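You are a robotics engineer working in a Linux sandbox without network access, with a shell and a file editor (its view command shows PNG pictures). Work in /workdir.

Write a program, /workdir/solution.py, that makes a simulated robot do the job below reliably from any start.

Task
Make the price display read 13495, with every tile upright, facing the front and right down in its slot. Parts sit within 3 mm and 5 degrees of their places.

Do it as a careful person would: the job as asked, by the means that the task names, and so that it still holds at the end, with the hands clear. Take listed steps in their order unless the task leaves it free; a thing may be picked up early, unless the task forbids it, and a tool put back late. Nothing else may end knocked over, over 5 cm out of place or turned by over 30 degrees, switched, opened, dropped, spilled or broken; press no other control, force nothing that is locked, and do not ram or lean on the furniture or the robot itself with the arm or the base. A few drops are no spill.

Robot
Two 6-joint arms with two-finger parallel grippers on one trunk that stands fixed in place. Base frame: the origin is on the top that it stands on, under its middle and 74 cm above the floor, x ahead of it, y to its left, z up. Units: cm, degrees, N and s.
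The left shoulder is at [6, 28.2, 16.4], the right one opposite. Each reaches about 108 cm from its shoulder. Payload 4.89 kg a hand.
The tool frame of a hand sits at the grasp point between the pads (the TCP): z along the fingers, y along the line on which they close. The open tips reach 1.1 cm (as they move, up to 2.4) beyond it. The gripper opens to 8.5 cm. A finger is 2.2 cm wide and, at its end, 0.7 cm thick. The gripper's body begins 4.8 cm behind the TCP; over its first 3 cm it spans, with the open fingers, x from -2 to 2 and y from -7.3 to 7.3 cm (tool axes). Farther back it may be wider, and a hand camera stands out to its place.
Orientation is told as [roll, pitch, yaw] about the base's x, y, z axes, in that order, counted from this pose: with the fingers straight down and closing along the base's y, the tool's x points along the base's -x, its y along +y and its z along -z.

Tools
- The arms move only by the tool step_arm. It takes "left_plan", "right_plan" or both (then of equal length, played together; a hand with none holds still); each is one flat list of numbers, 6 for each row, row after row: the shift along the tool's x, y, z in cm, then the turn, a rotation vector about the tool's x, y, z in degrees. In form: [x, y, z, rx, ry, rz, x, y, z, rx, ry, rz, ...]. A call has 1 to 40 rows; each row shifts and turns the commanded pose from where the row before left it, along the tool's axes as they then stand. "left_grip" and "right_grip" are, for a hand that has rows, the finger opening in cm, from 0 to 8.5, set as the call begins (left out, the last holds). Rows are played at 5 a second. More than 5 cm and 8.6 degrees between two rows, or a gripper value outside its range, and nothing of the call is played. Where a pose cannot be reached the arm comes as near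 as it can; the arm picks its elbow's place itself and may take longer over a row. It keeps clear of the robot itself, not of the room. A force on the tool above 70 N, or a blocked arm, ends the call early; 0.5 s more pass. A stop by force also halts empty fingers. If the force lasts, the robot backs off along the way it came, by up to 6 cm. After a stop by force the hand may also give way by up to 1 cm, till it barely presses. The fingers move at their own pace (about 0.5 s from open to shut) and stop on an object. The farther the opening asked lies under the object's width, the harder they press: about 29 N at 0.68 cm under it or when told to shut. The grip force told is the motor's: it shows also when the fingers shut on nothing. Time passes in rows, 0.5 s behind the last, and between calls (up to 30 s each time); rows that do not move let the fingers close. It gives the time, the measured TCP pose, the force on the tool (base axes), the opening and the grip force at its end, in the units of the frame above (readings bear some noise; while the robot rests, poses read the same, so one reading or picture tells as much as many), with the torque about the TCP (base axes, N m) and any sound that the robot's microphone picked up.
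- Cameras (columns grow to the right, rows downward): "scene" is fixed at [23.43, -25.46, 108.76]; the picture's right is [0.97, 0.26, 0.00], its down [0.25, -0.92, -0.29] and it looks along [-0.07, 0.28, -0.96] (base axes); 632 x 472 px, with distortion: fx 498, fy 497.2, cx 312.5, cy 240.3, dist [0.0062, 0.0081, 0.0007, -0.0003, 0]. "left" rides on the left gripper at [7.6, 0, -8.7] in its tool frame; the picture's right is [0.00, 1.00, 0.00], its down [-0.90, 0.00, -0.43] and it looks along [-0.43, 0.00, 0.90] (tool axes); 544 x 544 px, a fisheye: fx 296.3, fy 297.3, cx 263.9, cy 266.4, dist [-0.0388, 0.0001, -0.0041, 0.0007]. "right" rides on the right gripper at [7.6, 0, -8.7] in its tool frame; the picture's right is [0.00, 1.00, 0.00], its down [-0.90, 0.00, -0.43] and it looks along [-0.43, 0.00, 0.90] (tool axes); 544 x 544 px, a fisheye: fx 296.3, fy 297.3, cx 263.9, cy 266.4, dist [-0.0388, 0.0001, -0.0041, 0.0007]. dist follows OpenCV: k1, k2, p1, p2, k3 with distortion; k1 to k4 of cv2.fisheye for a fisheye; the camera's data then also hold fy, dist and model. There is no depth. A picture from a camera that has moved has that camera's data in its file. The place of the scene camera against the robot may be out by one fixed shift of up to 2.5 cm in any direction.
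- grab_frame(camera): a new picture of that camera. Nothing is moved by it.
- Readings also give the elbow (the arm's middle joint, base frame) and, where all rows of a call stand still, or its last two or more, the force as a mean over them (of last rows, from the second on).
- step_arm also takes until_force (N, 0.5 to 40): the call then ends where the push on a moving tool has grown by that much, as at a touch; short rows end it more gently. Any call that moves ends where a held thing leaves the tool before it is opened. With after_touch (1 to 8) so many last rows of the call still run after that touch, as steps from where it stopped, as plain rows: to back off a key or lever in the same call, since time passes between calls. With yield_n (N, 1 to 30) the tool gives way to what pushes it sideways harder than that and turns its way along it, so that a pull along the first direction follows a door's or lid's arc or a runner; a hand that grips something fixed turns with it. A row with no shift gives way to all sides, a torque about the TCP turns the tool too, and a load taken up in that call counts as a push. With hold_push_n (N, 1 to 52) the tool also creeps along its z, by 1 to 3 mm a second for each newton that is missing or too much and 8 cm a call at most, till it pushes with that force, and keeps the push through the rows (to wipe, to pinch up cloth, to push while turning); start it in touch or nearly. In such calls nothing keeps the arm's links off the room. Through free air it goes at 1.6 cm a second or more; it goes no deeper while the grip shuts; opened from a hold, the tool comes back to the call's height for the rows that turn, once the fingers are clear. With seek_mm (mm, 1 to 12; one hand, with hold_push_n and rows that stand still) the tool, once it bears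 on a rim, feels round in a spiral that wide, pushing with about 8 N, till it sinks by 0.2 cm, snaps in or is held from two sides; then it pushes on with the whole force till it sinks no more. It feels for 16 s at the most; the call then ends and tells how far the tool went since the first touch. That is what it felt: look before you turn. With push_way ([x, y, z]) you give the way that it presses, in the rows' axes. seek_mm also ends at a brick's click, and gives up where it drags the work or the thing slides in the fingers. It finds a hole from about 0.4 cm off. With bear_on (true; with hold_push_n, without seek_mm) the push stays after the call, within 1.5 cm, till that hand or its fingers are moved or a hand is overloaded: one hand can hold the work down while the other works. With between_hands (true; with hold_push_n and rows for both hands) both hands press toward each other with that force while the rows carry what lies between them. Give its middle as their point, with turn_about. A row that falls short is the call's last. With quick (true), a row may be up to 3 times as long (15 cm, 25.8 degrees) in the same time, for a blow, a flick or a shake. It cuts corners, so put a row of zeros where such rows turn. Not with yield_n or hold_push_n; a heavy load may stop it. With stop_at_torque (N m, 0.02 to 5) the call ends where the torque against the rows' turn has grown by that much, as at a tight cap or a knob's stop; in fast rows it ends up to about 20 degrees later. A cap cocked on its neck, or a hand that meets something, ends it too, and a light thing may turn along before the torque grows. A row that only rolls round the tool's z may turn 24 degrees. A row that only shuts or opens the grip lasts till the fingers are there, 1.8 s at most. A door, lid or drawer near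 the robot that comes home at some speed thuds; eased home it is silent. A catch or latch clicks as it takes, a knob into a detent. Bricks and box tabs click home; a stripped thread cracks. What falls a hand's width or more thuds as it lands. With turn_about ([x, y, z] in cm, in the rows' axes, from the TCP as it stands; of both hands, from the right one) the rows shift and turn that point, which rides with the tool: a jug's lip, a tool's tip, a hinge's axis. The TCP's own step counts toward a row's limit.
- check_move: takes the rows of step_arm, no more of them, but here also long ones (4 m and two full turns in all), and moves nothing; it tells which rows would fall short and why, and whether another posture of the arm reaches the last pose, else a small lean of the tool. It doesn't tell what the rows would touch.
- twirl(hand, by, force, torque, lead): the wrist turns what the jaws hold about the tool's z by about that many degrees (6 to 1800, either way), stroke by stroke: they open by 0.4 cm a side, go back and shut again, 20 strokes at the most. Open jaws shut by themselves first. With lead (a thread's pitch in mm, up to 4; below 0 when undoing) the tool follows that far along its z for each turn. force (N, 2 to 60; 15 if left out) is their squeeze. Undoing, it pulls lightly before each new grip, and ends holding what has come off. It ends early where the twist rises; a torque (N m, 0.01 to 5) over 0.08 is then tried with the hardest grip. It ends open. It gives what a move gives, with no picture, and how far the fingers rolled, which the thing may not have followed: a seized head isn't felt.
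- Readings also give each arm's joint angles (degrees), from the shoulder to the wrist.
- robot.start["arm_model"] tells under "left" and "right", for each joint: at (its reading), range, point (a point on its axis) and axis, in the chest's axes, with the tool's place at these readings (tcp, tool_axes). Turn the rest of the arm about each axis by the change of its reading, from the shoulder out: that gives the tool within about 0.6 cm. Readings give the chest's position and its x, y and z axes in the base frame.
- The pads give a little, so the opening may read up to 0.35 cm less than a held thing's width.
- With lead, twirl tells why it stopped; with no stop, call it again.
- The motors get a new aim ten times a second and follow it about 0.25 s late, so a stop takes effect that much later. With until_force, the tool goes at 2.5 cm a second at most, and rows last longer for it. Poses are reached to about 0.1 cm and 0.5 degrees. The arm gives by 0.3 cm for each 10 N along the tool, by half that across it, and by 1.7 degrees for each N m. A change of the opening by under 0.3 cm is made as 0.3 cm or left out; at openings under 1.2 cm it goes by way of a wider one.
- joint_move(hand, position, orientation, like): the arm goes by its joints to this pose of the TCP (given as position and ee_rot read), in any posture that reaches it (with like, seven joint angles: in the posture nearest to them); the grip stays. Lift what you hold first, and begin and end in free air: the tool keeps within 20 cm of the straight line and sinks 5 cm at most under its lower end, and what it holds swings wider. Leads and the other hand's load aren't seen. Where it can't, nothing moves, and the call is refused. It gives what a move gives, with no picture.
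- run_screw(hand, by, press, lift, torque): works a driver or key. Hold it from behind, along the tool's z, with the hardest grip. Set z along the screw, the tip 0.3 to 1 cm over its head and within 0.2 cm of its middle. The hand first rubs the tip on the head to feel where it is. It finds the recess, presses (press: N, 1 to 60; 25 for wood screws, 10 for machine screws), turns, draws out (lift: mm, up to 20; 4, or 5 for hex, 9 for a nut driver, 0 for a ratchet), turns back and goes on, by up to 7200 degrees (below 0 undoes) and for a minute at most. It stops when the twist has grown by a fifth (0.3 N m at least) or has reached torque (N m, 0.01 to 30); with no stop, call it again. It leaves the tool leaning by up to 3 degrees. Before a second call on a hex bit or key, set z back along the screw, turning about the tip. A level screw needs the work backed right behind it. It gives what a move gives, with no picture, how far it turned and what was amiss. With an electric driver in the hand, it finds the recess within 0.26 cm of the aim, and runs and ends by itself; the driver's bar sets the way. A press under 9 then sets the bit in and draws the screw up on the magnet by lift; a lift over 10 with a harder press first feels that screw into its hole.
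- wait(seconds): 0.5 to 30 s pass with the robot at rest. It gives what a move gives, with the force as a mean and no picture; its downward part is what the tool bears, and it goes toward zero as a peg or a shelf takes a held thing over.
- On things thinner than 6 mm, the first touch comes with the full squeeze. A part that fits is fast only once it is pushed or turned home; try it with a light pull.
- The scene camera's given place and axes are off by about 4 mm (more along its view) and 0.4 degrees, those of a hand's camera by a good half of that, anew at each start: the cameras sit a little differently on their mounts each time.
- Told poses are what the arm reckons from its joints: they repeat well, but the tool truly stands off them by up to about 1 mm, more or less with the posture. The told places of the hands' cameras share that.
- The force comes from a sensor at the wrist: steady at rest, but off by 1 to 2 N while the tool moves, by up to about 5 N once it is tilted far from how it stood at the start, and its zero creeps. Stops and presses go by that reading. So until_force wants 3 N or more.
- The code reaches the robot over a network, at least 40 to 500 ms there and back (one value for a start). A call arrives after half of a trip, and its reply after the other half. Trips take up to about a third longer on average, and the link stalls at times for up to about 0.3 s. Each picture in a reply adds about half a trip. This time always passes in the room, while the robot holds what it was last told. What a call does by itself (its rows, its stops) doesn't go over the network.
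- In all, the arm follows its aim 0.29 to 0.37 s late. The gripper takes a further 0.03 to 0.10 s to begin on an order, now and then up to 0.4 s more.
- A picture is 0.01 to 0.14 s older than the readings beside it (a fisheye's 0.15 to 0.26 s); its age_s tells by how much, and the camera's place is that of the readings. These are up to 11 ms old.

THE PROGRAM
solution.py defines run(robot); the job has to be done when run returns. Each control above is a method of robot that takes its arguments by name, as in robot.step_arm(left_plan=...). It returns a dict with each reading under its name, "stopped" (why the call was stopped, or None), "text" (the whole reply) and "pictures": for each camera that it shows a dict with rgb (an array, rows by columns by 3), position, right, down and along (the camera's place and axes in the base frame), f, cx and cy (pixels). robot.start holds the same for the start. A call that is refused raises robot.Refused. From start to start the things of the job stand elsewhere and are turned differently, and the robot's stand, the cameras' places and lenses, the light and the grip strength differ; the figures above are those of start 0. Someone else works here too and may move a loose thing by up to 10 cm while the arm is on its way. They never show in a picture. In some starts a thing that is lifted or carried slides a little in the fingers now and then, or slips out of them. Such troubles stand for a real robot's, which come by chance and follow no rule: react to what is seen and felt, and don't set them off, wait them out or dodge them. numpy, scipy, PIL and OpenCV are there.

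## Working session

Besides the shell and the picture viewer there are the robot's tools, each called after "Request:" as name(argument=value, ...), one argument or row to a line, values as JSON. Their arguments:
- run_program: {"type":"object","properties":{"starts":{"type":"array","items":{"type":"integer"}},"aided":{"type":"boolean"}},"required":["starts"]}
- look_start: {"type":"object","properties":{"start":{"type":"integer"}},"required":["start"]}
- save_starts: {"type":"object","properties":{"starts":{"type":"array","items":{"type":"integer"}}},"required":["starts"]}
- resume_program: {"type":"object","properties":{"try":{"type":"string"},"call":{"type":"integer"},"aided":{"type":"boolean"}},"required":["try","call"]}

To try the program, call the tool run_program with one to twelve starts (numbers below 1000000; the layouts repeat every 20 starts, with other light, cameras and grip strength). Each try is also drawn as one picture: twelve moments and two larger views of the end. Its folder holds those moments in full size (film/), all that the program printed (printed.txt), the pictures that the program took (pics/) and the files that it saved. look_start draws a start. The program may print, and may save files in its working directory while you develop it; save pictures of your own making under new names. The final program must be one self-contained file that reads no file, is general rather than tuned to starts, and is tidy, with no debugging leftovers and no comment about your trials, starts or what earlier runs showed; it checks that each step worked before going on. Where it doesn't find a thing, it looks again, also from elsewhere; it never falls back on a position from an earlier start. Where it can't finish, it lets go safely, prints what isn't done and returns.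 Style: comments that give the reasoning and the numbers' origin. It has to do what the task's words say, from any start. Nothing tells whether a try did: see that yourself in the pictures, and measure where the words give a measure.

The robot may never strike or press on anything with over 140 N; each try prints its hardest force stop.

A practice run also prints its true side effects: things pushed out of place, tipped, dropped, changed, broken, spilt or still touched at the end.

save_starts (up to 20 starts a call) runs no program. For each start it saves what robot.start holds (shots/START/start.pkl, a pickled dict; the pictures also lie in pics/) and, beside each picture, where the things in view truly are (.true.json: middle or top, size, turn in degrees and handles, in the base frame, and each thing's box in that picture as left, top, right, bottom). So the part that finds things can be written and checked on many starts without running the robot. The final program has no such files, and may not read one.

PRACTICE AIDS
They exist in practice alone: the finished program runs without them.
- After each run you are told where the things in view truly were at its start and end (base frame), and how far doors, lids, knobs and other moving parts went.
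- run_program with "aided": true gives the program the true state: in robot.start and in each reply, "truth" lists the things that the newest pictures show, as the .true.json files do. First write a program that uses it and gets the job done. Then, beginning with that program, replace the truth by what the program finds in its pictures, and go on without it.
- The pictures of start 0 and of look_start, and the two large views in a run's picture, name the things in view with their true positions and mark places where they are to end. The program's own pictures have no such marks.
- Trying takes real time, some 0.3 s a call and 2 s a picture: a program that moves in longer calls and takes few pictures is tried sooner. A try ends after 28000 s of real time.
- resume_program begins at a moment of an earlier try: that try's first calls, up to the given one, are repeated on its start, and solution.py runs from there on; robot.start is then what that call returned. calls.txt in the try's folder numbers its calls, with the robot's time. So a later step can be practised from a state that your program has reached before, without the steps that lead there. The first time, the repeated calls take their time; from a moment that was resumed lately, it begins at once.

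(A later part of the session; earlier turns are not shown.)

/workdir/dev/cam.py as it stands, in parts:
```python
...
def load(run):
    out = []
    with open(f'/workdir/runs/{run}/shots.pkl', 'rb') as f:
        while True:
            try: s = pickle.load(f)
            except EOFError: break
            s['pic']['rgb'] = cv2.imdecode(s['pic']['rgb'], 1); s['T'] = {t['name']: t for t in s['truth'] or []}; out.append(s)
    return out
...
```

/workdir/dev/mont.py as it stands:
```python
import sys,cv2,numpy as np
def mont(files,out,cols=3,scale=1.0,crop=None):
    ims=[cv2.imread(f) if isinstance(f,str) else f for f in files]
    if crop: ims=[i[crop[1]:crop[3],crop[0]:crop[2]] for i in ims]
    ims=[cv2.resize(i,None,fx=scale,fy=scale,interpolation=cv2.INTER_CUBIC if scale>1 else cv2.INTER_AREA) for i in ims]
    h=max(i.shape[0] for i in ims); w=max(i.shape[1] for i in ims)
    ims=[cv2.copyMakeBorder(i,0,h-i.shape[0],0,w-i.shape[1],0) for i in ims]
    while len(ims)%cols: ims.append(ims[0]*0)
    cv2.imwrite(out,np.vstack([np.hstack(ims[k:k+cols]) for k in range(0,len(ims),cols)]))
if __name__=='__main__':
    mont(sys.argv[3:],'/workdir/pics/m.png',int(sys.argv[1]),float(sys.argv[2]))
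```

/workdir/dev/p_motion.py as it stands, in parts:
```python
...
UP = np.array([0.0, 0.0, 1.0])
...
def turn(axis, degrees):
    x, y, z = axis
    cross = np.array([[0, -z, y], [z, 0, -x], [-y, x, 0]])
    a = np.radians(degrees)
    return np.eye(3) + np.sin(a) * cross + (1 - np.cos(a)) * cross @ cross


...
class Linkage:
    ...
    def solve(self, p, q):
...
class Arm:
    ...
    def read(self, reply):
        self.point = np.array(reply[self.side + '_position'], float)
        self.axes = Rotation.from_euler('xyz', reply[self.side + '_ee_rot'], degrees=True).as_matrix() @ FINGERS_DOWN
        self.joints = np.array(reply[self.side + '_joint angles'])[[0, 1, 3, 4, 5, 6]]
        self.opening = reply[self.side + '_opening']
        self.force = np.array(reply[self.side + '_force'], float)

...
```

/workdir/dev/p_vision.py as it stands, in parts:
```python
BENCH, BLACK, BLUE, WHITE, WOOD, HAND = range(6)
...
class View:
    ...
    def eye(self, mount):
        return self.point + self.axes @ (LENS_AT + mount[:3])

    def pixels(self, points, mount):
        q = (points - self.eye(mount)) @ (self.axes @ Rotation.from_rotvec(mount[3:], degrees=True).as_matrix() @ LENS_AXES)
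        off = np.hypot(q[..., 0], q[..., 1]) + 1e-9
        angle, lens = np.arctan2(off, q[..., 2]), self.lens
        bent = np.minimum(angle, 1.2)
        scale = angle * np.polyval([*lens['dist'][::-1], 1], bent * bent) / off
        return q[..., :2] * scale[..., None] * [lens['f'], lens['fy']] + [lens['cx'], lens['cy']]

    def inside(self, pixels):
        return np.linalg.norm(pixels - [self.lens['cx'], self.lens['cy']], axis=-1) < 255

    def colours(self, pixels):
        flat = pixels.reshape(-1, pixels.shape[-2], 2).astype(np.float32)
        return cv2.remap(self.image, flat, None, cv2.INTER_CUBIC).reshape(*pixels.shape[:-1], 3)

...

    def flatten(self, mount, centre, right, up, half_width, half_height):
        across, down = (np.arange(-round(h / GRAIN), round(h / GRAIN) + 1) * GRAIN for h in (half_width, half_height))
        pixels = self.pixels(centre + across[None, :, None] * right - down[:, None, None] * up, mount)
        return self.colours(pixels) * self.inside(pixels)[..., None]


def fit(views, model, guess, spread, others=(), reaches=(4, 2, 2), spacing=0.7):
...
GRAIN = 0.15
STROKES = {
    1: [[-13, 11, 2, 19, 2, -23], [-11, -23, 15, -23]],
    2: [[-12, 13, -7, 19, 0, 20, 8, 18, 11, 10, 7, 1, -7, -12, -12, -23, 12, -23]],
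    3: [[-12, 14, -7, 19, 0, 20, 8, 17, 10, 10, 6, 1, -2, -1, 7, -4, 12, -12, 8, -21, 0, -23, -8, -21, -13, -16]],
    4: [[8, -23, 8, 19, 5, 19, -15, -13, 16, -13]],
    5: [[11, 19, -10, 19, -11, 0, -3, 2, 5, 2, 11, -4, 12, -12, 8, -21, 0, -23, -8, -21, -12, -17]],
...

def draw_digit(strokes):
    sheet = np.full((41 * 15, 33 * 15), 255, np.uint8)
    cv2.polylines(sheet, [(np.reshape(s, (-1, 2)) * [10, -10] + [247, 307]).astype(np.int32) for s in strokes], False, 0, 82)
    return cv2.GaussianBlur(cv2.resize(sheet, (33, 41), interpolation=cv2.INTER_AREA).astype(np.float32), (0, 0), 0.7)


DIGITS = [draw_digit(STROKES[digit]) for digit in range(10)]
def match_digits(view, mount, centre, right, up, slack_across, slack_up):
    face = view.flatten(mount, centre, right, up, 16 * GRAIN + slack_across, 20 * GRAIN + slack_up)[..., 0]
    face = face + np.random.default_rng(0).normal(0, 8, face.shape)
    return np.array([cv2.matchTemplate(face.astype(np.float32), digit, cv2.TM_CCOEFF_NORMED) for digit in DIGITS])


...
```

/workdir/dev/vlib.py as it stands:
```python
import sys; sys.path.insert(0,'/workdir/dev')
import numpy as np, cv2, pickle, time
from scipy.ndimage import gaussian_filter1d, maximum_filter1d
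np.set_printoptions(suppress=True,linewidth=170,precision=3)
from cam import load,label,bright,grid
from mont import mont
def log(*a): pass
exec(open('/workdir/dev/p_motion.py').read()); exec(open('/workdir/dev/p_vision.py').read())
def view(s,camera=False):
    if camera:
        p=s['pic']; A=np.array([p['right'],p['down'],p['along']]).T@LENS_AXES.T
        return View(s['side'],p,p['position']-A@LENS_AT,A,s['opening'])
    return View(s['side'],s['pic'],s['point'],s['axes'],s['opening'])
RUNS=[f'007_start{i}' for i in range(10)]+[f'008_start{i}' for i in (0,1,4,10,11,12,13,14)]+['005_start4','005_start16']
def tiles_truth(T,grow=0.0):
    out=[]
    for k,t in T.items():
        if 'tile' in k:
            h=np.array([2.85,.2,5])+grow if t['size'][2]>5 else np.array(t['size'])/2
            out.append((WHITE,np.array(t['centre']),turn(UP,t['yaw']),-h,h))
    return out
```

View /workdir/pics/m.png

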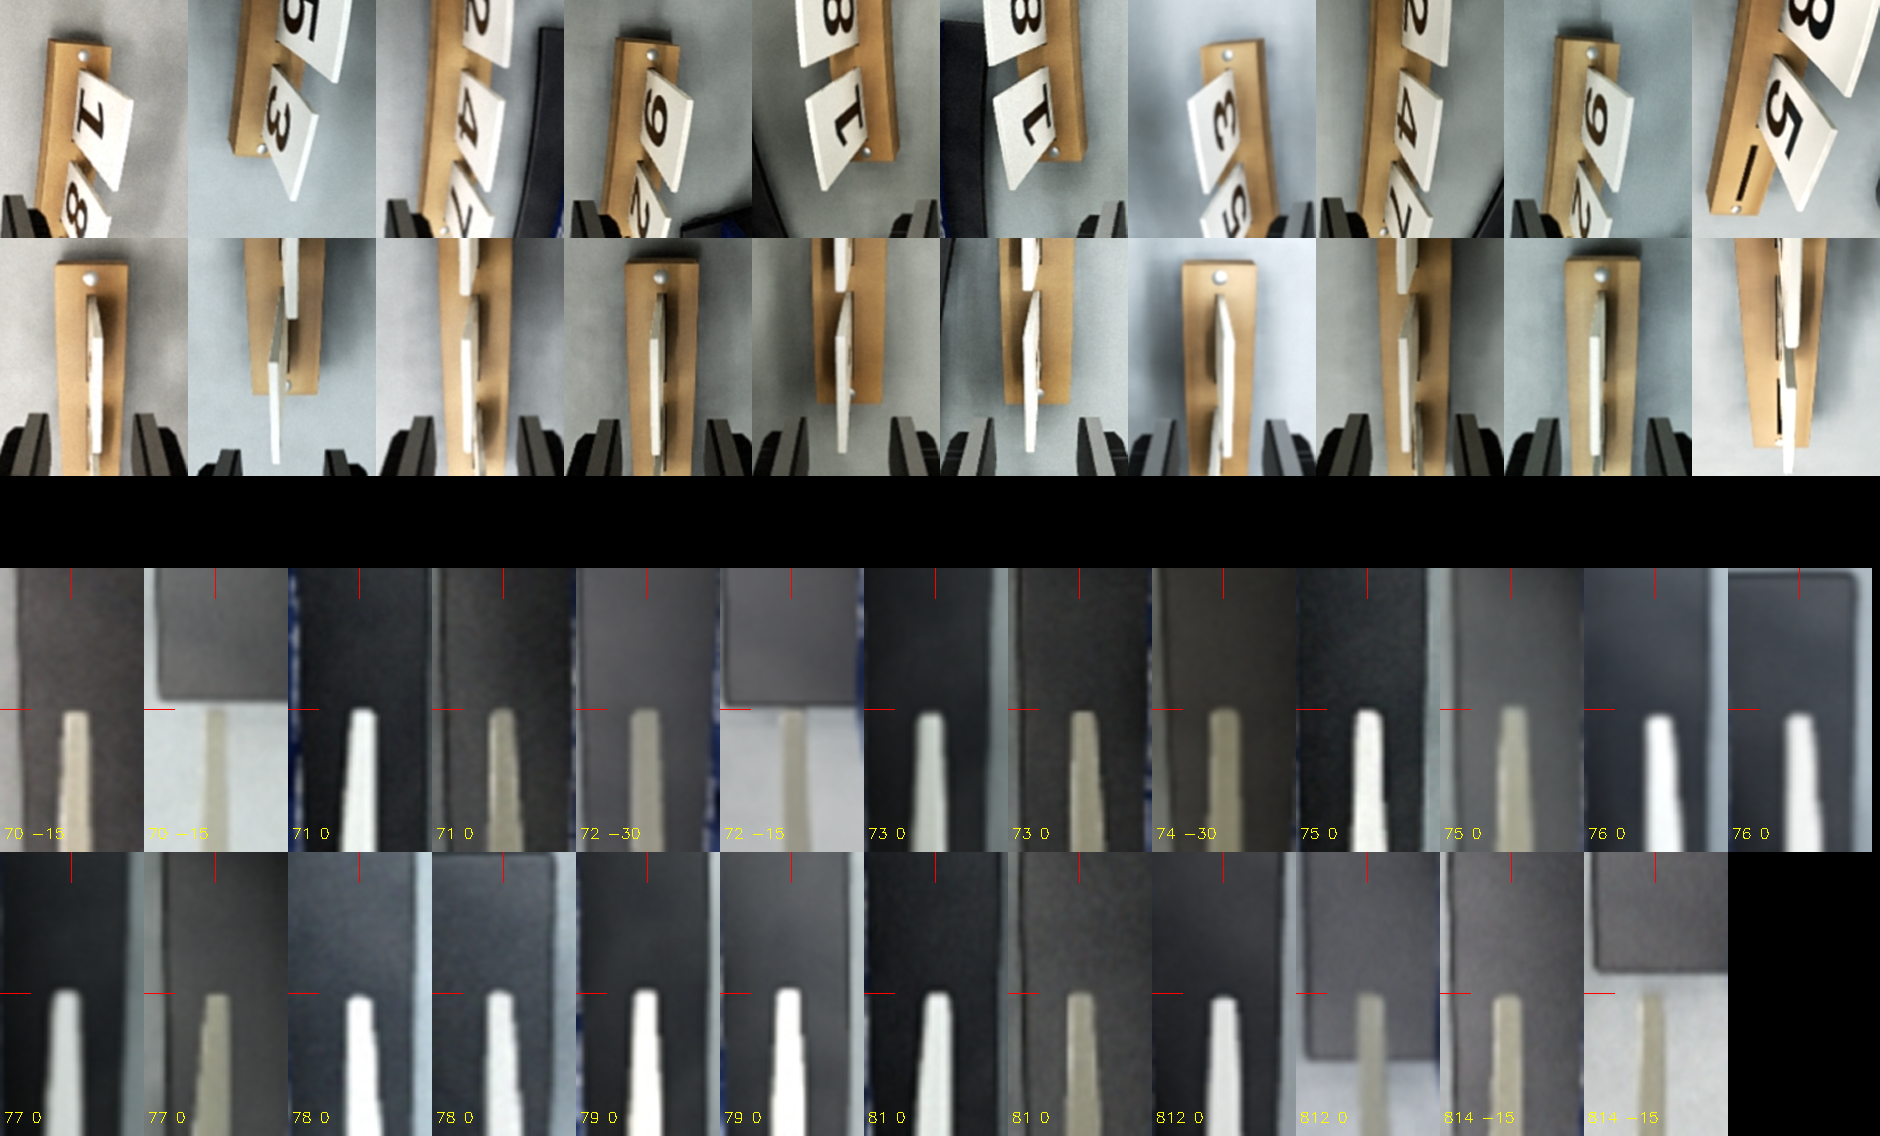

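```bash
cd /workdir/dev && cat > t_tile.py <<'E'
from vlib import *
g,X=pickle.load(open('ba.pkl','rb'))
NAMES=['one','three','four','nine','five']; DG=[1,3,4,9,5]
def tile_box(x,dims=(2.2,2.65)):
    # x: rack x,y, z shift, yaw, lean, tilt
    A=turn(UP,x[3]-90); o=np.array([x[0],x[1],0])
    T=A@turn([0,1,0],x[4])@turn([1,0,0],x[5])
    return [(WHITE,o+(1.7+x[2])*UP,T,(-.2,-2.85,-.9),(.2,2.85,9.1)),(WOOD,o,A,(-dims[0],-3.5,0),(dims[0],3.5,dims[1]))]
E=[]
for run,x in X.items():
    M=dict(left=x[3:9],right=x[9:15]); S=load(run)
    for k,s in enumerate(S):
        if s['tag'][:7]!='inspect': continue
        i=int(s['tag'][-1]); t=s['T'].get(f'digit {NAMES[i]} tile')
        if not t or t['size'][2]<5: continue
        c=np.array(t['centre']); v=view(s); m=M[v.side]; eye=v.eye(m)
        c0=c+[.4,-.5,0]; sc=match_digits(v,m,c0,np.array([0,1,0]),UP,1.5,2.4); d,r,q=np.unravel_index(sc.argmax(),sc.shape)
        ray=c0+GRAIN*np.array([0,q-sc.shape[2]//2,sc.shape[1]//2-r])-eye; p=eye+ray*(5.8-eye[2])/ray[2]-[.2,0,0]
        nb=[(HAND,np.array([p[0],p[1]+k*7.5,0]),np.eye(3),(-.7,-3.1,0),(.7,3.1,11)) for k in (-1,1)]
        nb+=[(HAND,np.array([p[0],p[1]+k*7.5,0]),np.eye(3),(-2.6,-4.3,0),(2.6,4.3,2.8)) for k in (-1,1)]
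        y,qq=fit([v],lambda y:(tile_box(y[:6],y[6:]),M),[p[0],p[1],0,90,0,0,2.2,2.65],[.5,.5,.1,3,3,3,.2,.1],nb,reaches=(5,3,2),spacing=.3)
        e=[y[0]-round(c[0]),y[1]-c[1],y[2],y[3]-90,y[4],y[5],y[6],y[7],qq,p[0]-c[0],p[1]-c[1],sc.max()]; E.append(e)
        if '-v' in sys.argv: print(run,s['side'][0],s['tag'],s['pose'][3:],d==DG[i],np.round(e,2),t['tilt'],round(c[0]-round(c[0]),1))
E=np.array(E); print(len(E),'\nmean',E.mean(0).round(2),'\nstd ',E.std(0).round(2),'\nmin ',E.min(0).round(2),'\nmax ',E.max(0).round(2))
E
python t_tile.py -v | cut -c1-170 | tail -42
```

```text
007_start5 r inspect3 [90.  0.] True [-0.09  0.14 -0.03 -0.11  2.27  0.83  2.23  2.66  0.84 -0.08  0.05  0.86] 2 0.2
007_start5 l inspect4 [-90.   0.] True [-0.13  0.   -0.03 -0.27 -1.39 -0.34  2.31  2.65  0.96  0.02  0.1   0.89] 2 -0.2
007_start6 l inspect0 [-90.   0.] True [-0.11 -0.2  -0.04 -0.28 -1.48 -0.35  2.3   2.65  0.97  0.02 -0.2   0.89] 2 -0.2
007_start6 l inspect1 [-90.   0.] True [ 0.02 -0.13 -0.02 -0.16  2.45  0.03  2.19  2.65  0.97  0.03 -0.05  0.85] 2 0.2
007_start6 r inspect2 [90.  0.] True [-0.08  0.3  -0.01 -0.18  2.6   0.67  2.27  2.66  0.9  -0.08 -0.1   0.87] 2 0.2
007_start6 r inspect3 [90.  0.] True [-0.13 -0.04 -0.02  0.23  2.49 -0.08  2.26  2.66  0.86 -0.13 -0.04  0.86] 2 0.2
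007_start6 l inspect4 [-90.   0.] True [-0.05 -0.18 -0.03 -0.25 -1.61 -0.18  2.26  2.65  0.92  0.08 -0.15  0.87] 2 -0.2
007_start7 l inspect0 [-90.   0.] True [-0.11  0.06 -0.02 -0.14 -1.83 -0.13  2.26  2.65  0.96 -0.04  0.06  0.88] 2 -0.2
007_start7 l inspect1 [-90.   0.] True [-0.06  0.08 -0.01 -0.03  2.43 -0.09  2.21  2.65  0.94 -0.02  0.21  0.84] 2 0.2
007_start7 r inspect2 [90.  0.] True [-0.06  0.34 -0.01 -0.14  2.4   0.21  2.24  2.66  0.86 -0.12  0.1   0.85] 2 0.2
007_start7 r inspect3 [90.  0.] True [-0.05  0.07 -0.02  0.03  2.37  0.07  2.26  2.66  0.88 -0.06  0.05  0.85] 2 0.2
007_start7 l inspect4 [-90.   0.] True [-0.2   0.05 -0.01 -0.23 -1.24 -0.34  2.34  2.66  0.95 -0.03  0.05  0.87] 2 -0.2
007_start8 l inspect0 [-90.   0.] True [-0.1  -0.05 -0.05 -0.23 -1.56 -0.44  2.32  2.65  1.    0.03 -0.05  0.87] 2 -0.2
007_start8 l inspect1 [-90.   0.] True [ 0.02 -0.02 -0.02  0.21  2.23 -0.14  2.2   2.65  0.99  0.03  0.1   0.85] 2 0.2
007_start8 r inspect2 [90.  0.] True [-0.11  0.29 -0.03 -0.44  2.45  1.91  2.25  2.66  0.81 -0.15 -0.05  0.86] 2 0.2
007_start8 r inspect3 [90.  0.] True [-0.08  0.   -0.02  0.13  2.44  0.21  2.26  2.66  0.89 -0.09 -0.1   0.86] 2 0.2
007_start8 l inspect4 [-90.   0.] True [-0.07 -0.05 -0.04 -0.2  -1.73 -0.46  2.29  2.65  0.97  0.02 -0.05  0.86] 2 -0.2
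007_start9 l inspect0 [-90.   0.] True [-0.12 -0.21 -0.04  0.21 -1.52 -0.86  2.31  2.65  0.97  0.03 -0.05  0.88] 2 -0.2
007_start9 r inspect1 [ 90. -30.] True [ 0.08  0.23 -0.02  0.05  2.41  0.32  2.21  2.66  0.93  0.06 -0.17  0.84] 2 0.2
007_start9 r inspect2 [90.  0.] True [-0.12  0.19 -0.01 -0.06  2.76  0.37  2.29  2.66  0.94 -0.14 -0.05  0.85] 2 0.2
007_start9 l inspect3 [-90.   0.] True [-0.03 -0.18 -0.02  0.06  2.46 -0.4   2.33  2.66  0.96 -0.02 -0.11  0.83] 2 0.2
007_start9 l inspect4 [ 90. -30.] True [-0.    0.28  0.01  0.21 -1.88  0.16  2.23  2.65  0.94  0.05 -0.02  0.85] 2 -0.2
008_start1 l inspect0 [-90.   0.] True [-0.15  0.   -0.04 -0.16 -1.47 -0.51  2.32  2.65  0.99  0.02  0.11  0.87] 2 -0.2
008_start1 l inspect1 [ 90. -15.] True [ 0.03  0.52 -0.01  0.07  2.49  0.41  2.25  2.66  0.93  0.08  0.09  0.84] 2 0.2
008_start1 r inspect2 [90.  0.] True [ 0.05  0.34 -0.01  0.01  2.02  0.51  2.18  2.66  0.85 -0.03 -0.    0.85] 2 0.2
008_start1 r inspect3 [90.  0.] True [ 0.02  0.38 -0.01 -0.08  2.5   0.53  2.24  2.66  0.89  0.03  0.1   0.86] 2 0.2
008_start1 l inspect4 [ 90. -15.] True [ 0.08  0.39  0.01  0.21 -2.07  0.08  2.23  2.65  0.93  0.14  0.02  0.81] 2 -0.2
008_start12 l inspect0 [-90.   0.] True [-0.13 -0.09 -0.06 -0.31 -1.63 -0.68  2.3   2.65  1.    0.02 -0.05  0.88] 2 -0.2
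008_start12 l inspect1 [-90.   0.] True [-0.02 -0.02 -0.02  0.09  2.38 -0.21  2.21  2.65  0.99 -0.03  0.05  0.83] 2 0.2
008_start12 r inspect2 [90.  0.] True [-0.08  0.26 -0.01  0.25  2.61 -0.41  2.25  2.66  0.85 -0.09  0.05  0.87] 2 0.2
008_start12 r inspect3 [90.  0.] True [-0.06  0.12 -0.02  0.03  2.42  0.31  2.24  2.66  0.9  -0.03 -0.    0.87] 2 0.2
008_start12 r inspect4 [89.343  0.   ] True [-0.04  0.22  0.    0.13 -1.86 -0.19  2.19  2.65  0.89  0.01  0.    0.74] 2 -0.2
008_start14 l inspect0 [-90.   0.] True [-0.13  0.01 -0.05 -0.19 -1.46 -0.23  2.32  2.65  0.97  0.02 -0.05  0.89] 2 -0.2
008_start14 l inspect1 [ 90. -15.] True [-0.02  0.44 -0.01  0.12  2.43  0.34  2.22  2.66  0.96  0.02  0.16  0.83] 2 0.2
008_start14 r inspect2 [90.  0.] True [-0.1   0.22 -0.01  0.06  2.09  0.28  2.26  2.66  0.88 -0.14 -0.05  0.88] 2 0.2
008_start14 r inspect3 [90.  0.] True [-0.13 -0.03 -0.03  0.21  2.05  0.23  2.26  2.66  0.93 -0.14 -0.04  0.88] 2 0.2
008_start14 l inspect4 [ 90. -15.] True [ 0.05  0.29 -0.04  0.65 -2.36 -0.11  2.18  2.65  0.8   0.07  0.09  0.85] 2 -0.2
64 
mean [-0.07  0.15 -0.02 -0.04  0.8   0.14  2.26  2.66  0.92 -0.03  0.01  0.86] 
std  [0.07 0.22 0.02 0.22 2.03 0.62 0.04 0.01 0.05 0.08 0.09 0.03] 
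min  [-0.2  -0.21 -0.06 -0.72 -2.43 -0.86  2.18  2.64  0.8  -0.2  -0.2   0.74] 
max  [0.08 0.76 0.01 0.65 2.81 2.7  2.34 2.67 1.   0.14 0.21 0.89]
```

```bash
cd /workdir/dev && cat >> p_vision.py <<'E'


def align_digit(view, mount, digit, centre, axes, spread):
    def frame(x):
        return centre + axes @ x[:3], axes @ Rotation.from_rotvec(x[3:], degrees=True).as_matrix()

    def misses(x):
        middle, (front, right, up) = frame(x)[0], frame(x)[1].T
        face = view.flatten(mount, middle + 0.2 * front, right, up, 16 * GRAIN, 20 * GRAIN)[..., 0]
        return np.r_[(standard(face) - standard(DIGITS[digit])).ravel(), x / spread]

    x = np.zeros(6)
    for _ in range(8):
        slopes = np.array([(misses(x + e) - misses(x - e)) / (2 * e.sum()) for e in np.diag([0.03] * 3 + [0.5] * 3)])
        x -= np.linalg.solve(slopes @ slopes.T, slopes @ misses(x))
    return *frame(x), 1 - np.mean(misses(x)[:-6] ** 2) / 2


def standard(image):
    return (image - image.mean()) / (image.std() + 1)
E
cat > t_dig.py <<'E'
from vlib import *
g,X=pickle.load(open('ba.pkl','rb'))
NUM=dict(one=1,two=2,three=3,four=4,five=5,seven=7,eight=8,nine=9)
# average faces, at truth (rack-exact y, lean from x)
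acc={k:[] for k in NUM.values()}
for run,x in X.items():
    for s in load(run):
        if s['tag']!='survey' and s['tag'][:7]!='inspect': continue
        v=view(s); m=x[3:9] if s['side']=='left' else x[9:15]; eye=v.eye(m)
        for k,d in NUM.items():
            t=s['T'].get(f'digit {k} tile')
            if not t or abs(t['centre'][2]-5.8)>.05 or t['tilt']!=2: continue
            c=np.array(t['centre']); sg=np.sign(c[0]-round(c[0])); mid=round((c[1]-{1:9.75,8:17.25,5:24.75,3:32.25,7:-9.75,4:-17.25,2:-24.75,9:-32.25}[d])/5)*5
            c=np.array([round(c[0])+.17*sg,mid+{1:9.75,8:17.25,5:24.75,3:32.25,7:-9.75,4:-17.25,2:-24.75,9:-32.25}[d],5.8])
            if abs(c[1]-eye[1])>(22 if s['tag']=='survey' else 12): continue
            A=turn([0,1,0],2.2*sg)
            if not v.inside(v.pixels(c,m)): continue
            f=v.flatten(m,c+.2*A[:,0],A[:,1],A[:,2],16*GRAIN,20*GRAIN)[...,0]
            if np.mean(standard(f)*standard(DIGITS[d]))>.8: acc[d].append(standard(f))
def ncc(a,b): return np.mean(standard(a*100)*standard(b))
new={}
for d,l in acc.items():
    M=np.mean(l,0); st=[list(s) for s in STROKES[d]]; b0=best=ncc(M,draw_digit(st))
    for it in range(6):
        for s in st:
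            for j in range(len(s)):
                for e in (1,-1):
                    s[j]+=e; c=ncc(M,draw_digit(st))
                    if c>best+1e-4: best=c
                    else: s[j]-=e
    print(f'    {d}: {st},'); print('      #',len(l),round(b0,3),round(best,3)); new[d]=(M,st)
mont([cv2.cvtColor(np.clip(np.vstack([M*70+170,standard(draw_digit(st))*70+170]),0,255).astype(np.uint8),8) for M,st in new.values()],'/workdir/pics/m.png',8,4)
E
python t_dig.py
```

```text
    1: [[-11, 14, 2, 19, 2, -23], [-12, -23, 15, -23]],
      # 26 0.921 0.94
    2: [[-12, 13, -6, 19, 0, 20, 8, 17, 12, 10, 8, 1, -7, -12, -15, -24, 14, -24]],
      # 26 0.917 0.945
    3: [[-12, 14, -7, 19, 1, 20, 9, 17, 11, 9, 5, -2, -2, -1, 8, -4, 13, -13, 9, -22, -1, -25, -9, -22, -13, -16]],
      # 17 0.911 0.939
    4: [[8, -25, 8, 19, 4, 20, -16, -13, 16, -14]],
      # 21 0.904 0.928
    5: [[11, 20, -11, 19, -11, -1, -3, 2, 6, 2, 12, -3, 13, -14, 8, -22, -1, -24, -8, -22, -13, -17]],
      # 27 0.913 0.934
    7: [[-13, 19, 13, 18, 4, 1, -2, -10, -5, -25]],
      # 25 0.895 0.931
    8: [[-4, -1, -8, 1, -12, 11, -9, 18, 0, 20, 9, 18, 12, 11, 8, 1, -3, -1, -8, -2, -14, -13, -9, -22, 0, -25, 11, -21, 13, -11, 8, -2, 4, 0]],
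      # 30 0.894 0.931
    9: [[12, 6, 8, -3, -3, -6, -11, -3, -14, 8, -10, 17, 0, 20, 8, 16, 12, 6, 12, -9, 8, -21, 1, -25, -9, -23, -12, -19]],
      # 21 0.901 0.942
```

View /workdir/pics/m.png

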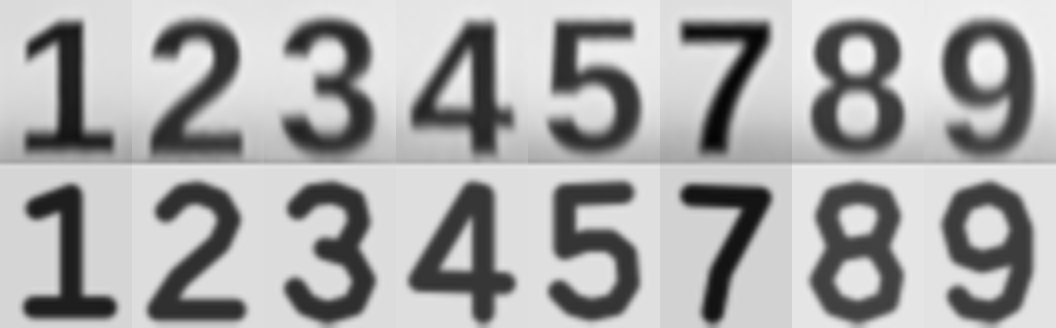

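```bash
cd /workdir/dev && python - <<'E'
s=open('p_vision.py').read()
s=s.replace('''        return self.colours(pixels) * self.inside(pixels)[..., None]
''','''        face = self.colours(pixels)[..., 0] * self.inside(pixels)
        paper = cv2.morphologyEx(face, cv2.MORPH_CLOSE, np.ones((13, 13)))
        return (paper - face) / (paper + 20)
''').replace("def flatten(","def ink(")
s=s.replace('''    face = view.flatten(mount, centre, right, up, 16 * GRAIN + slack_across, 20 * GRAIN + slack_up)[..., 0]
    face = face + np.random.default_rng(0).normal(0, 8, face.shape)
    return np.array([cv2.matchTemplate(face.astype(np.float32), digit, cv2.TM_CCOEFF_NORMED) for digit in DIGITS])''','''    ink = view.ink(mount, centre, right, up, 16 * GRAIN + slack_across, 20 * GRAIN + slack_up)
    return np.array([1 - cv2.matchTemplate(ink, digit, cv2.TM_SQDIFF) / np.sum(digit ** 2) for digit in DIGITS])''')
s=s.replace("sheet = np.full((41 * 15, 33 * 15), 255, np.uint8)","sheet = np.zeros((41 * 15, 33 * 15), np.float32)").replace("False, 0, 82)","False, 0.75, 82)").replace("INTER_AREA).astype(np.float32)","INTER_AREA)")
s=s.replace("face = view.flatten(mount, middle + 0.2 * front, right, up, 16 * GRAIN, 20 * GRAIN)[..., 0]","face = view.ink(mount, middle + 0.2 * front, right, up, 16 * GRAIN, 20 * GRAIN)").replace("(image.std() + 1)","(image.std() + 1e-3)")
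open('p_vision.py','w').write(s)
s=open('t_dig.py').read()
s=s.replace("v.flatten(","v.ink(").replace("20*GRAIN)[...,0]","20*GRAIN)").replace("acc[d].append(standard(f))","acc[d].append(f)").replace("a*100","a").replace("M*70+170","standard(M)*70+100").replace("*70+170","*70+100").replace("round(best,3))","round(best,3),M.max().round(2),(np.sum(M*draw_digit(st))/np.sum(draw_digit(st)**2)).round(2))")
s+='''
STROKES.update({d:v[1] for d,v in new.items()}); pickle.dump(STROKES,open('strokes.pkl','wb'))'''
open('t_dig.py','w').write(s)
E
python t_dig.py
python - <<'E'
import pickle,re
S=pickle.load(open('strokes.pkl','rb'))
S[6]=[[-v if k%2==0 else -4-v for k,v in enumerate(S[9][0])]]
s=open('p_vision.py').read()
a=s.index('STROKES = {'); b=s.index('def draw_digit')
s=s[:a]+'STROKES = {\n'+',\n'.join(f'    {d}: {S[d]}' for d in range(10))+'}\n\n\n'+s[b:]
open('p_vision.py','w').write(s)
E
cat > t_tile.py <<'E'
from vlib import *
g,X=pickle.load(open('ba.pkl','rb'))
NAMES=['one','three','four','nine','five']; DG=[1,3,4,9,5]; E=[]
for run,x in X.items():
    M=dict(left=x[3:9],right=x[9:15]); S=load(run)
    for k,s in enumerate(S):
        if s['tag'][:7]!='inspect': continue
        i=int(s['tag'][-1]); t=s['T'].get(f'digit {NAMES[i]} tile')
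        if not t or t['size'][2]<5: continue
        c=np.array(t['centre']); v=view(s); m=M[v.side]; eye=v.eye(m); d0=DG[i]
        off={1:9.75,8:17.25,5:24.75,3:32.25,7:-9.75,4:-17.25,2:-24.75,9:-32.25}[d0]; ty=round((c[1]-off)/5)*5+off; sg=np.sign(c[0]-round(c[0]))
        c0=c+[.4,-.5,0]; sc=match_digits(v,m,c0,np.array([0,1,0]),UP,1.5,2.4); d,r,q=np.unravel_index(sc.argmax(),sc.shape)
        ray=c0+GRAIN*np.array([0,q-sc.shape[2]//2,sc.shape[1]//2-r])-eye; p=eye+ray*(5.8-eye[2])/ray[2]-[.2,0,0]
        t0=time.time(); cc,A,qq=align_digit(v,m,d,p,np.eye(3),np.array([1,1,.02,2,1.5,1])); rv=Rotation.from_matrix(A).as_rotvec(degrees=True)
        e=[cc[0]-round(c[0])-.17*sg,cc[1]-ty,cc[2]-5.8,rv[0],rv[1]-2.2*sg,rv[2],qq,sc.max(),np.sort(sc.max((1,2)))[-2],d0]; E.append(e)
        if '-v' in sys.argv: print(run,s['side'][0],s['tag'],s['pose'][3:],d==DG[i],np.round(e,2),t['tilt'],c[1]-ty,round(time.time()-t0,2))
E=np.array(E); print(len(E),'\nmean',E.mean(0).round(2),'\nstd ',E.std(0).round(2),'\nmin ',E.min(0).round(2),'\nmax ',E.max(0).round(2))
for d in DG: print(d,E[E[:,-1]==d].mean(0).round(2),E[E[:,-1]==d].std(0).round(2))
E
python t_tile.py -v | cut -c1-150 | tail -45
```

```text
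    1: [[-11, 13, 2, 20, 2, -22], [-11, -22, 14, -23]],
      # 26 0.943 0.962 0.85 1.03
    2: [[-13, 12, -6, 19, 0, 19, 8, 18, 12, 9, 8, 1, -7, -12, -14, -23, 13, -24]],
      # 26 0.953 0.969 0.85 0.97
    3: [[-13, 13, -7, 19, 1, 20, 9, 17, 11, 9, 5, -1, -2, -1, 8, -4, 13, -13, 9, -21, -1, -24, -10, -21, -13, -16]],
      # 17 0.948 0.97 0.77 0.88
    4: [[8, -24, 8, 19, 4, 20, -16, -13, 15, -14]],
      # 24 0.934 0.96 0.82 0.94
    5: [[11, 20, -11, 19, -11, -1, -3, 2, 6, 2, 12, -3, 13, -14, 8, -21, -1, -24, -9, -21, -12, -17]],
      # 27 0.95 0.968 0.84 1.0
    7: [[-13, 19, 13, 18, 4, 2, -3, -13, -5, -24]],
      # 25 0.944 0.976 0.88 1.07
    8: [[-4, -1, -8, 1, -12, 11, -9, 18, 0, 20, 9, 18, 12, 11, 8, 1, -3, -1, -8, -2, -14, -12, -10, -21, 0, -24, 10, -21, 13, -12, 9, -3, 4, 0]],
      # 30 0.928 0.959 0.84 1.01
    9: [[10, 6, 10, -3, -3, -6, -11, -3, -14, 8, -10, 17, -1, 20, 8, 17, 12, 6, 12, -9, 8, -20, 1, -24, -8, -23, -12, -19]],
      # 24 0.934 0.969 0.83 0.96
007_start6 l inspect0 [-90.   0.] True [ 0.02 -0.11 -0.   -0.62  0.2   0.71  0.95  0.89  0.53  1.  ] 2 0.05000000000000071 0.03
007_start6 l inspect1 [-90.   0.] True [ 0.05 -0.02 -0.01 -0.23 -0.06 -0.02  0.94  0.76  0.64  3.  ] 2 0.04999999999999716 0.03
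007_start6 r inspect2 [90.  0.] True [-0.01  0.02  0.    0.4   0.24 -0.26  0.96  0.83  0.47  4.  ] 2 0.05000000000000071 0.03
007_start6 r inspect3 [90.  0.] True [-0.08  0.03 -0.    0.18 -0.07 -0.4   0.97  0.79  0.76  9.  ] 2 0.05000000000000071 0.03
007_start6 l inspect4 [-90.   0.] True [ 0.05 -0.09  0.   -0.36  0.47  0.21  0.96  0.92  0.78  5.  ] 2 0.05000000000000071 0.03
007_start7 l inspect0 [-90.   0.] True [-0.04 -0.01  0.01 -0.52  0.17  0.63  0.95  0.88  0.52  1.  ] 2 -0.05000000000000071 0.03
007_start7 l inspect1 [-90.   0.] True [-0.02  0.09  0.01 -0.47 -0.18  0.12  0.94  0.76  0.66  3.  ] 2 -0.04999999999999716 0.03
007_start7 r inspect2 [90.  0.] True [-0.04 -0.    0.    0.14  0.2  -0.25  0.96  0.84  0.49  4.  ] 2 -0.05000000000000071 0.05
007_start7 r inspect3 [90.  0.] True [-0.03  0.03 -0.    0.69 -0.1  -0.27  0.96  0.8   0.76  9.  ] 2 -0.04999999999999716 0.03
007_start7 l inspect4 [-90.   0.] True [-0.04  0.06  0.   -0.41  0.44  0.2   0.96  0.91  0.78  5.  ] 2 -0.05000000000000071 0.03
007_start8 l inspect0 [-90.   0.] True [ 0.03 -0.05  0.   -0.4  -0.03  0.67  0.96  0.88  0.49  1.  ] 2 -0.05000000000000071 0.03
007_start8 l inspect1 [-90.   0.] True [ 0.04  0.01  0.   -0.82 -0.13  0.24  0.96  0.8   0.68  3.  ] 2 -0.04999999999999716 0.03
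007_start8 r inspect2 [90.  0.] True [-0.07 -0.07 -0.    0.03  0.2  -0.14  0.96  0.82  0.48  4.  ] 2 -0.05000000000000071 0.03
007_start8 r inspect3 [90.  0.] True [-0.04 -0.06  0.01  0.55  0.02 -0.06  0.97  0.81  0.76  9.  ] 2 -0.05000000000000071 0.03
007_start8 l inspect4 [-90.   0.] True [ 0.03 -0.03  0.   -0.64  0.45  0.33  0.97  0.9   0.77  5.  ] 2 -0.05000000000000071 0.03
007_start9 l inspect0 [-90.   0.] True [ 0.01 -0.04 -0.   -0.51  0.13  0.74  0.97  0.87  0.48  1.  ] 2 0.05000000000000071 0.03
007_start9 r inspect1 [ 90. -30.] True [ 0.11 -0.17  0.   -0.06 -0.08 -0.49  0.96  0.83  0.73  3.  ] 2 0.04999999999999716 0.03
007_start9 r inspect2 [90.  0.] True [-0.05 -0.03  0.01  0.12  0.39 -0.21  0.96  0.85  0.45  4.  ] 2 0.04999999999999982 0.03
007_start9 l inspect3 [-90.   0.] True [-0.01 -0.   -0.01  0.23  0.08  0.42  0.97  0.82  0.75  9.  ] 2 0.05000000000000071 0.03
007_start9 l inspect4 [ 90. -30.] True [ 0.02 -0.03  0.01  0.11  0.35 -0.51  0.97  0.9   0.74  5.  ] 2 0.04999999999999716 0.03
008_start1 l inspect0 [-90.   0.] True [-0.01 -0.01  0.   -0.34 -0.03  0.93  0.97  0.86  0.48  1.  ] 2 -0.05000000000000071 0.03
008_start1 l inspect1 [ 90. -15.] True [ 0.09  0.05  0.   -0.77 -0.09 -0.23  0.97  0.83  0.72  3.  ] 2 -0.04999999999999716 0.03
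008_start1 r inspect2 [90.  0.] True [ 0.02  0.03  0.   -0.21  0.21 -0.15  0.96  0.86  0.47  4.  ] 2 -0.04999999999999982 0.03
008_start1 r inspect3 [90.  0.] True [ 0.04  0.05 -0.   -0.03  0.09 -0.17  0.97  0.83  0.73  9.  ] 2 -0.05000000000000071 0.03
008_start1 l inspect4 [ 90. -15.] True [ 0.1   0.02  0.01 -0.05  0.27 -0.54  0.97  0.87  0.72  5.  ] 2 -0.04999999999999716 0.03
008_start12 l inspect0 [-90.   0.] True [-0.01 -0.06  0.   -0.46 -0.02  0.76  0.96  0.86  0.47  1.  ] 2 -0.05000000000000071 0.03
008_start12 l inspect1 [-90.   0.] True [ 0.01  0.02 -0.   -0.41 -0.13  0.14  0.97  0.82  0.71  3.  ] 2 -0.04999999999999716 0.03
008_start12 r inspect2 [90.  0.] True [-0.02  0.    0.    0.01  0.22 -0.1   0.95  0.8   0.51  4.  ] 2 -0.05000000000000071 0.03
008_start12 r inspect3 [90.  0.] True [-0.03  0.05 -0.    0.07 -0.29  0.09  0.94  0.78  0.77  9.  ] 2 -0.05000000000000071 0.03
008_start12 r inspect4 [89.343  0.   ] True [ 0.   -0.02 -0.   -0.62 -0.11 -0.13  0.9   0.76  0.68  5.  ] 2 -0.05000000000000071 0.03
008_start14 l inspect0 [-90.   0.] True [ 0.01 -0.02  0.   -0.54  0.09  0.89  0.97  0.89  0.5   1.  ] 2 -0.05000000000000071 0.03
008_start14 l inspect1 [ 90. -15.] True [ 0.02  0.    0.   -0.17 -0.04 -0.08  0.97  0.8   0.7   3.  ] 2 -0.04999999999999716 0.03
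008_start14 r inspect2 [90.  0.] True [-0.09 -0.1  -0.   -0.11 -0.22 -0.11  0.96  0.85  0.48  4.  ] 2 -0.04999999999999982 0.03
008_start14 r inspect3 [90.  0.] True [-0.12 -0.09  0.01  0.56 -0.44  0.13  0.97  0.82  0.76  9.  ] 2 -0.05000000000000071 0.04
008_start14 l inspect4 [ 90. -15.] True [ 0.03 -0.02  0.01  0.15  0.4  -0.22  0.97  0.91  0.76  5.  ] 2 -0.04999999999999716 0.03
64 
mean [-0.01 -0.01  0.   -0.14  0.08  0.06  0.96  0.84  0.63  4.39] 
std  [0.05 0.05 0.   0.47 0.22 0.4  0.01 0.05 0.12 2.67] 
min  [-0.12 -0.17 -0.01 -1.2  -0.44 -0.54  0.9   0.65  0.45  1.  ] 
max  [0.11 0.09 0.01 1.02 0.47 0.93 0.97 0.92 0.78 9.  ]
1 [-0.01 -0.04  0.   -0.45  0.08  0.7   0.96  0.88  0.49  1.  ] [0.02 0.03 0.   0.21 0.09 0.22 0.01 0.01 0.02 0.  ]
3 [ 0.03  0.01  0.   -0.48 -0.08 -0.11  0.96  0.8   0.69  3.  ] [0.04 0.06 0.01 0.3  0.08 0.2  0.02 0.05 0.04 0.  ]
4 [-0.05 -0.01  0.    0.02  0.19 -0.13  0.96  0.83  0.48  4.  ] [0.04 0.04 0.   0.41 0.17 0.23 0.   0.02 0.02 0.  ]
9 [-0.04  0.01  0.    0.46 -0.1  -0.05  0.96  0.81  0.75  9.  ] [0.05 0.04 0.01 0.32 0.18 0.24 0.01 0.02 0.01 0.  ]
5 [ 0.02 -0.02  0.   -0.25  0.34 -0.1   0.96  0.89  0.75  5.  ] [0.04 0.04 0.   0.3  0.15 0.32 0.02 0.04 0.03 0.  ]
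```

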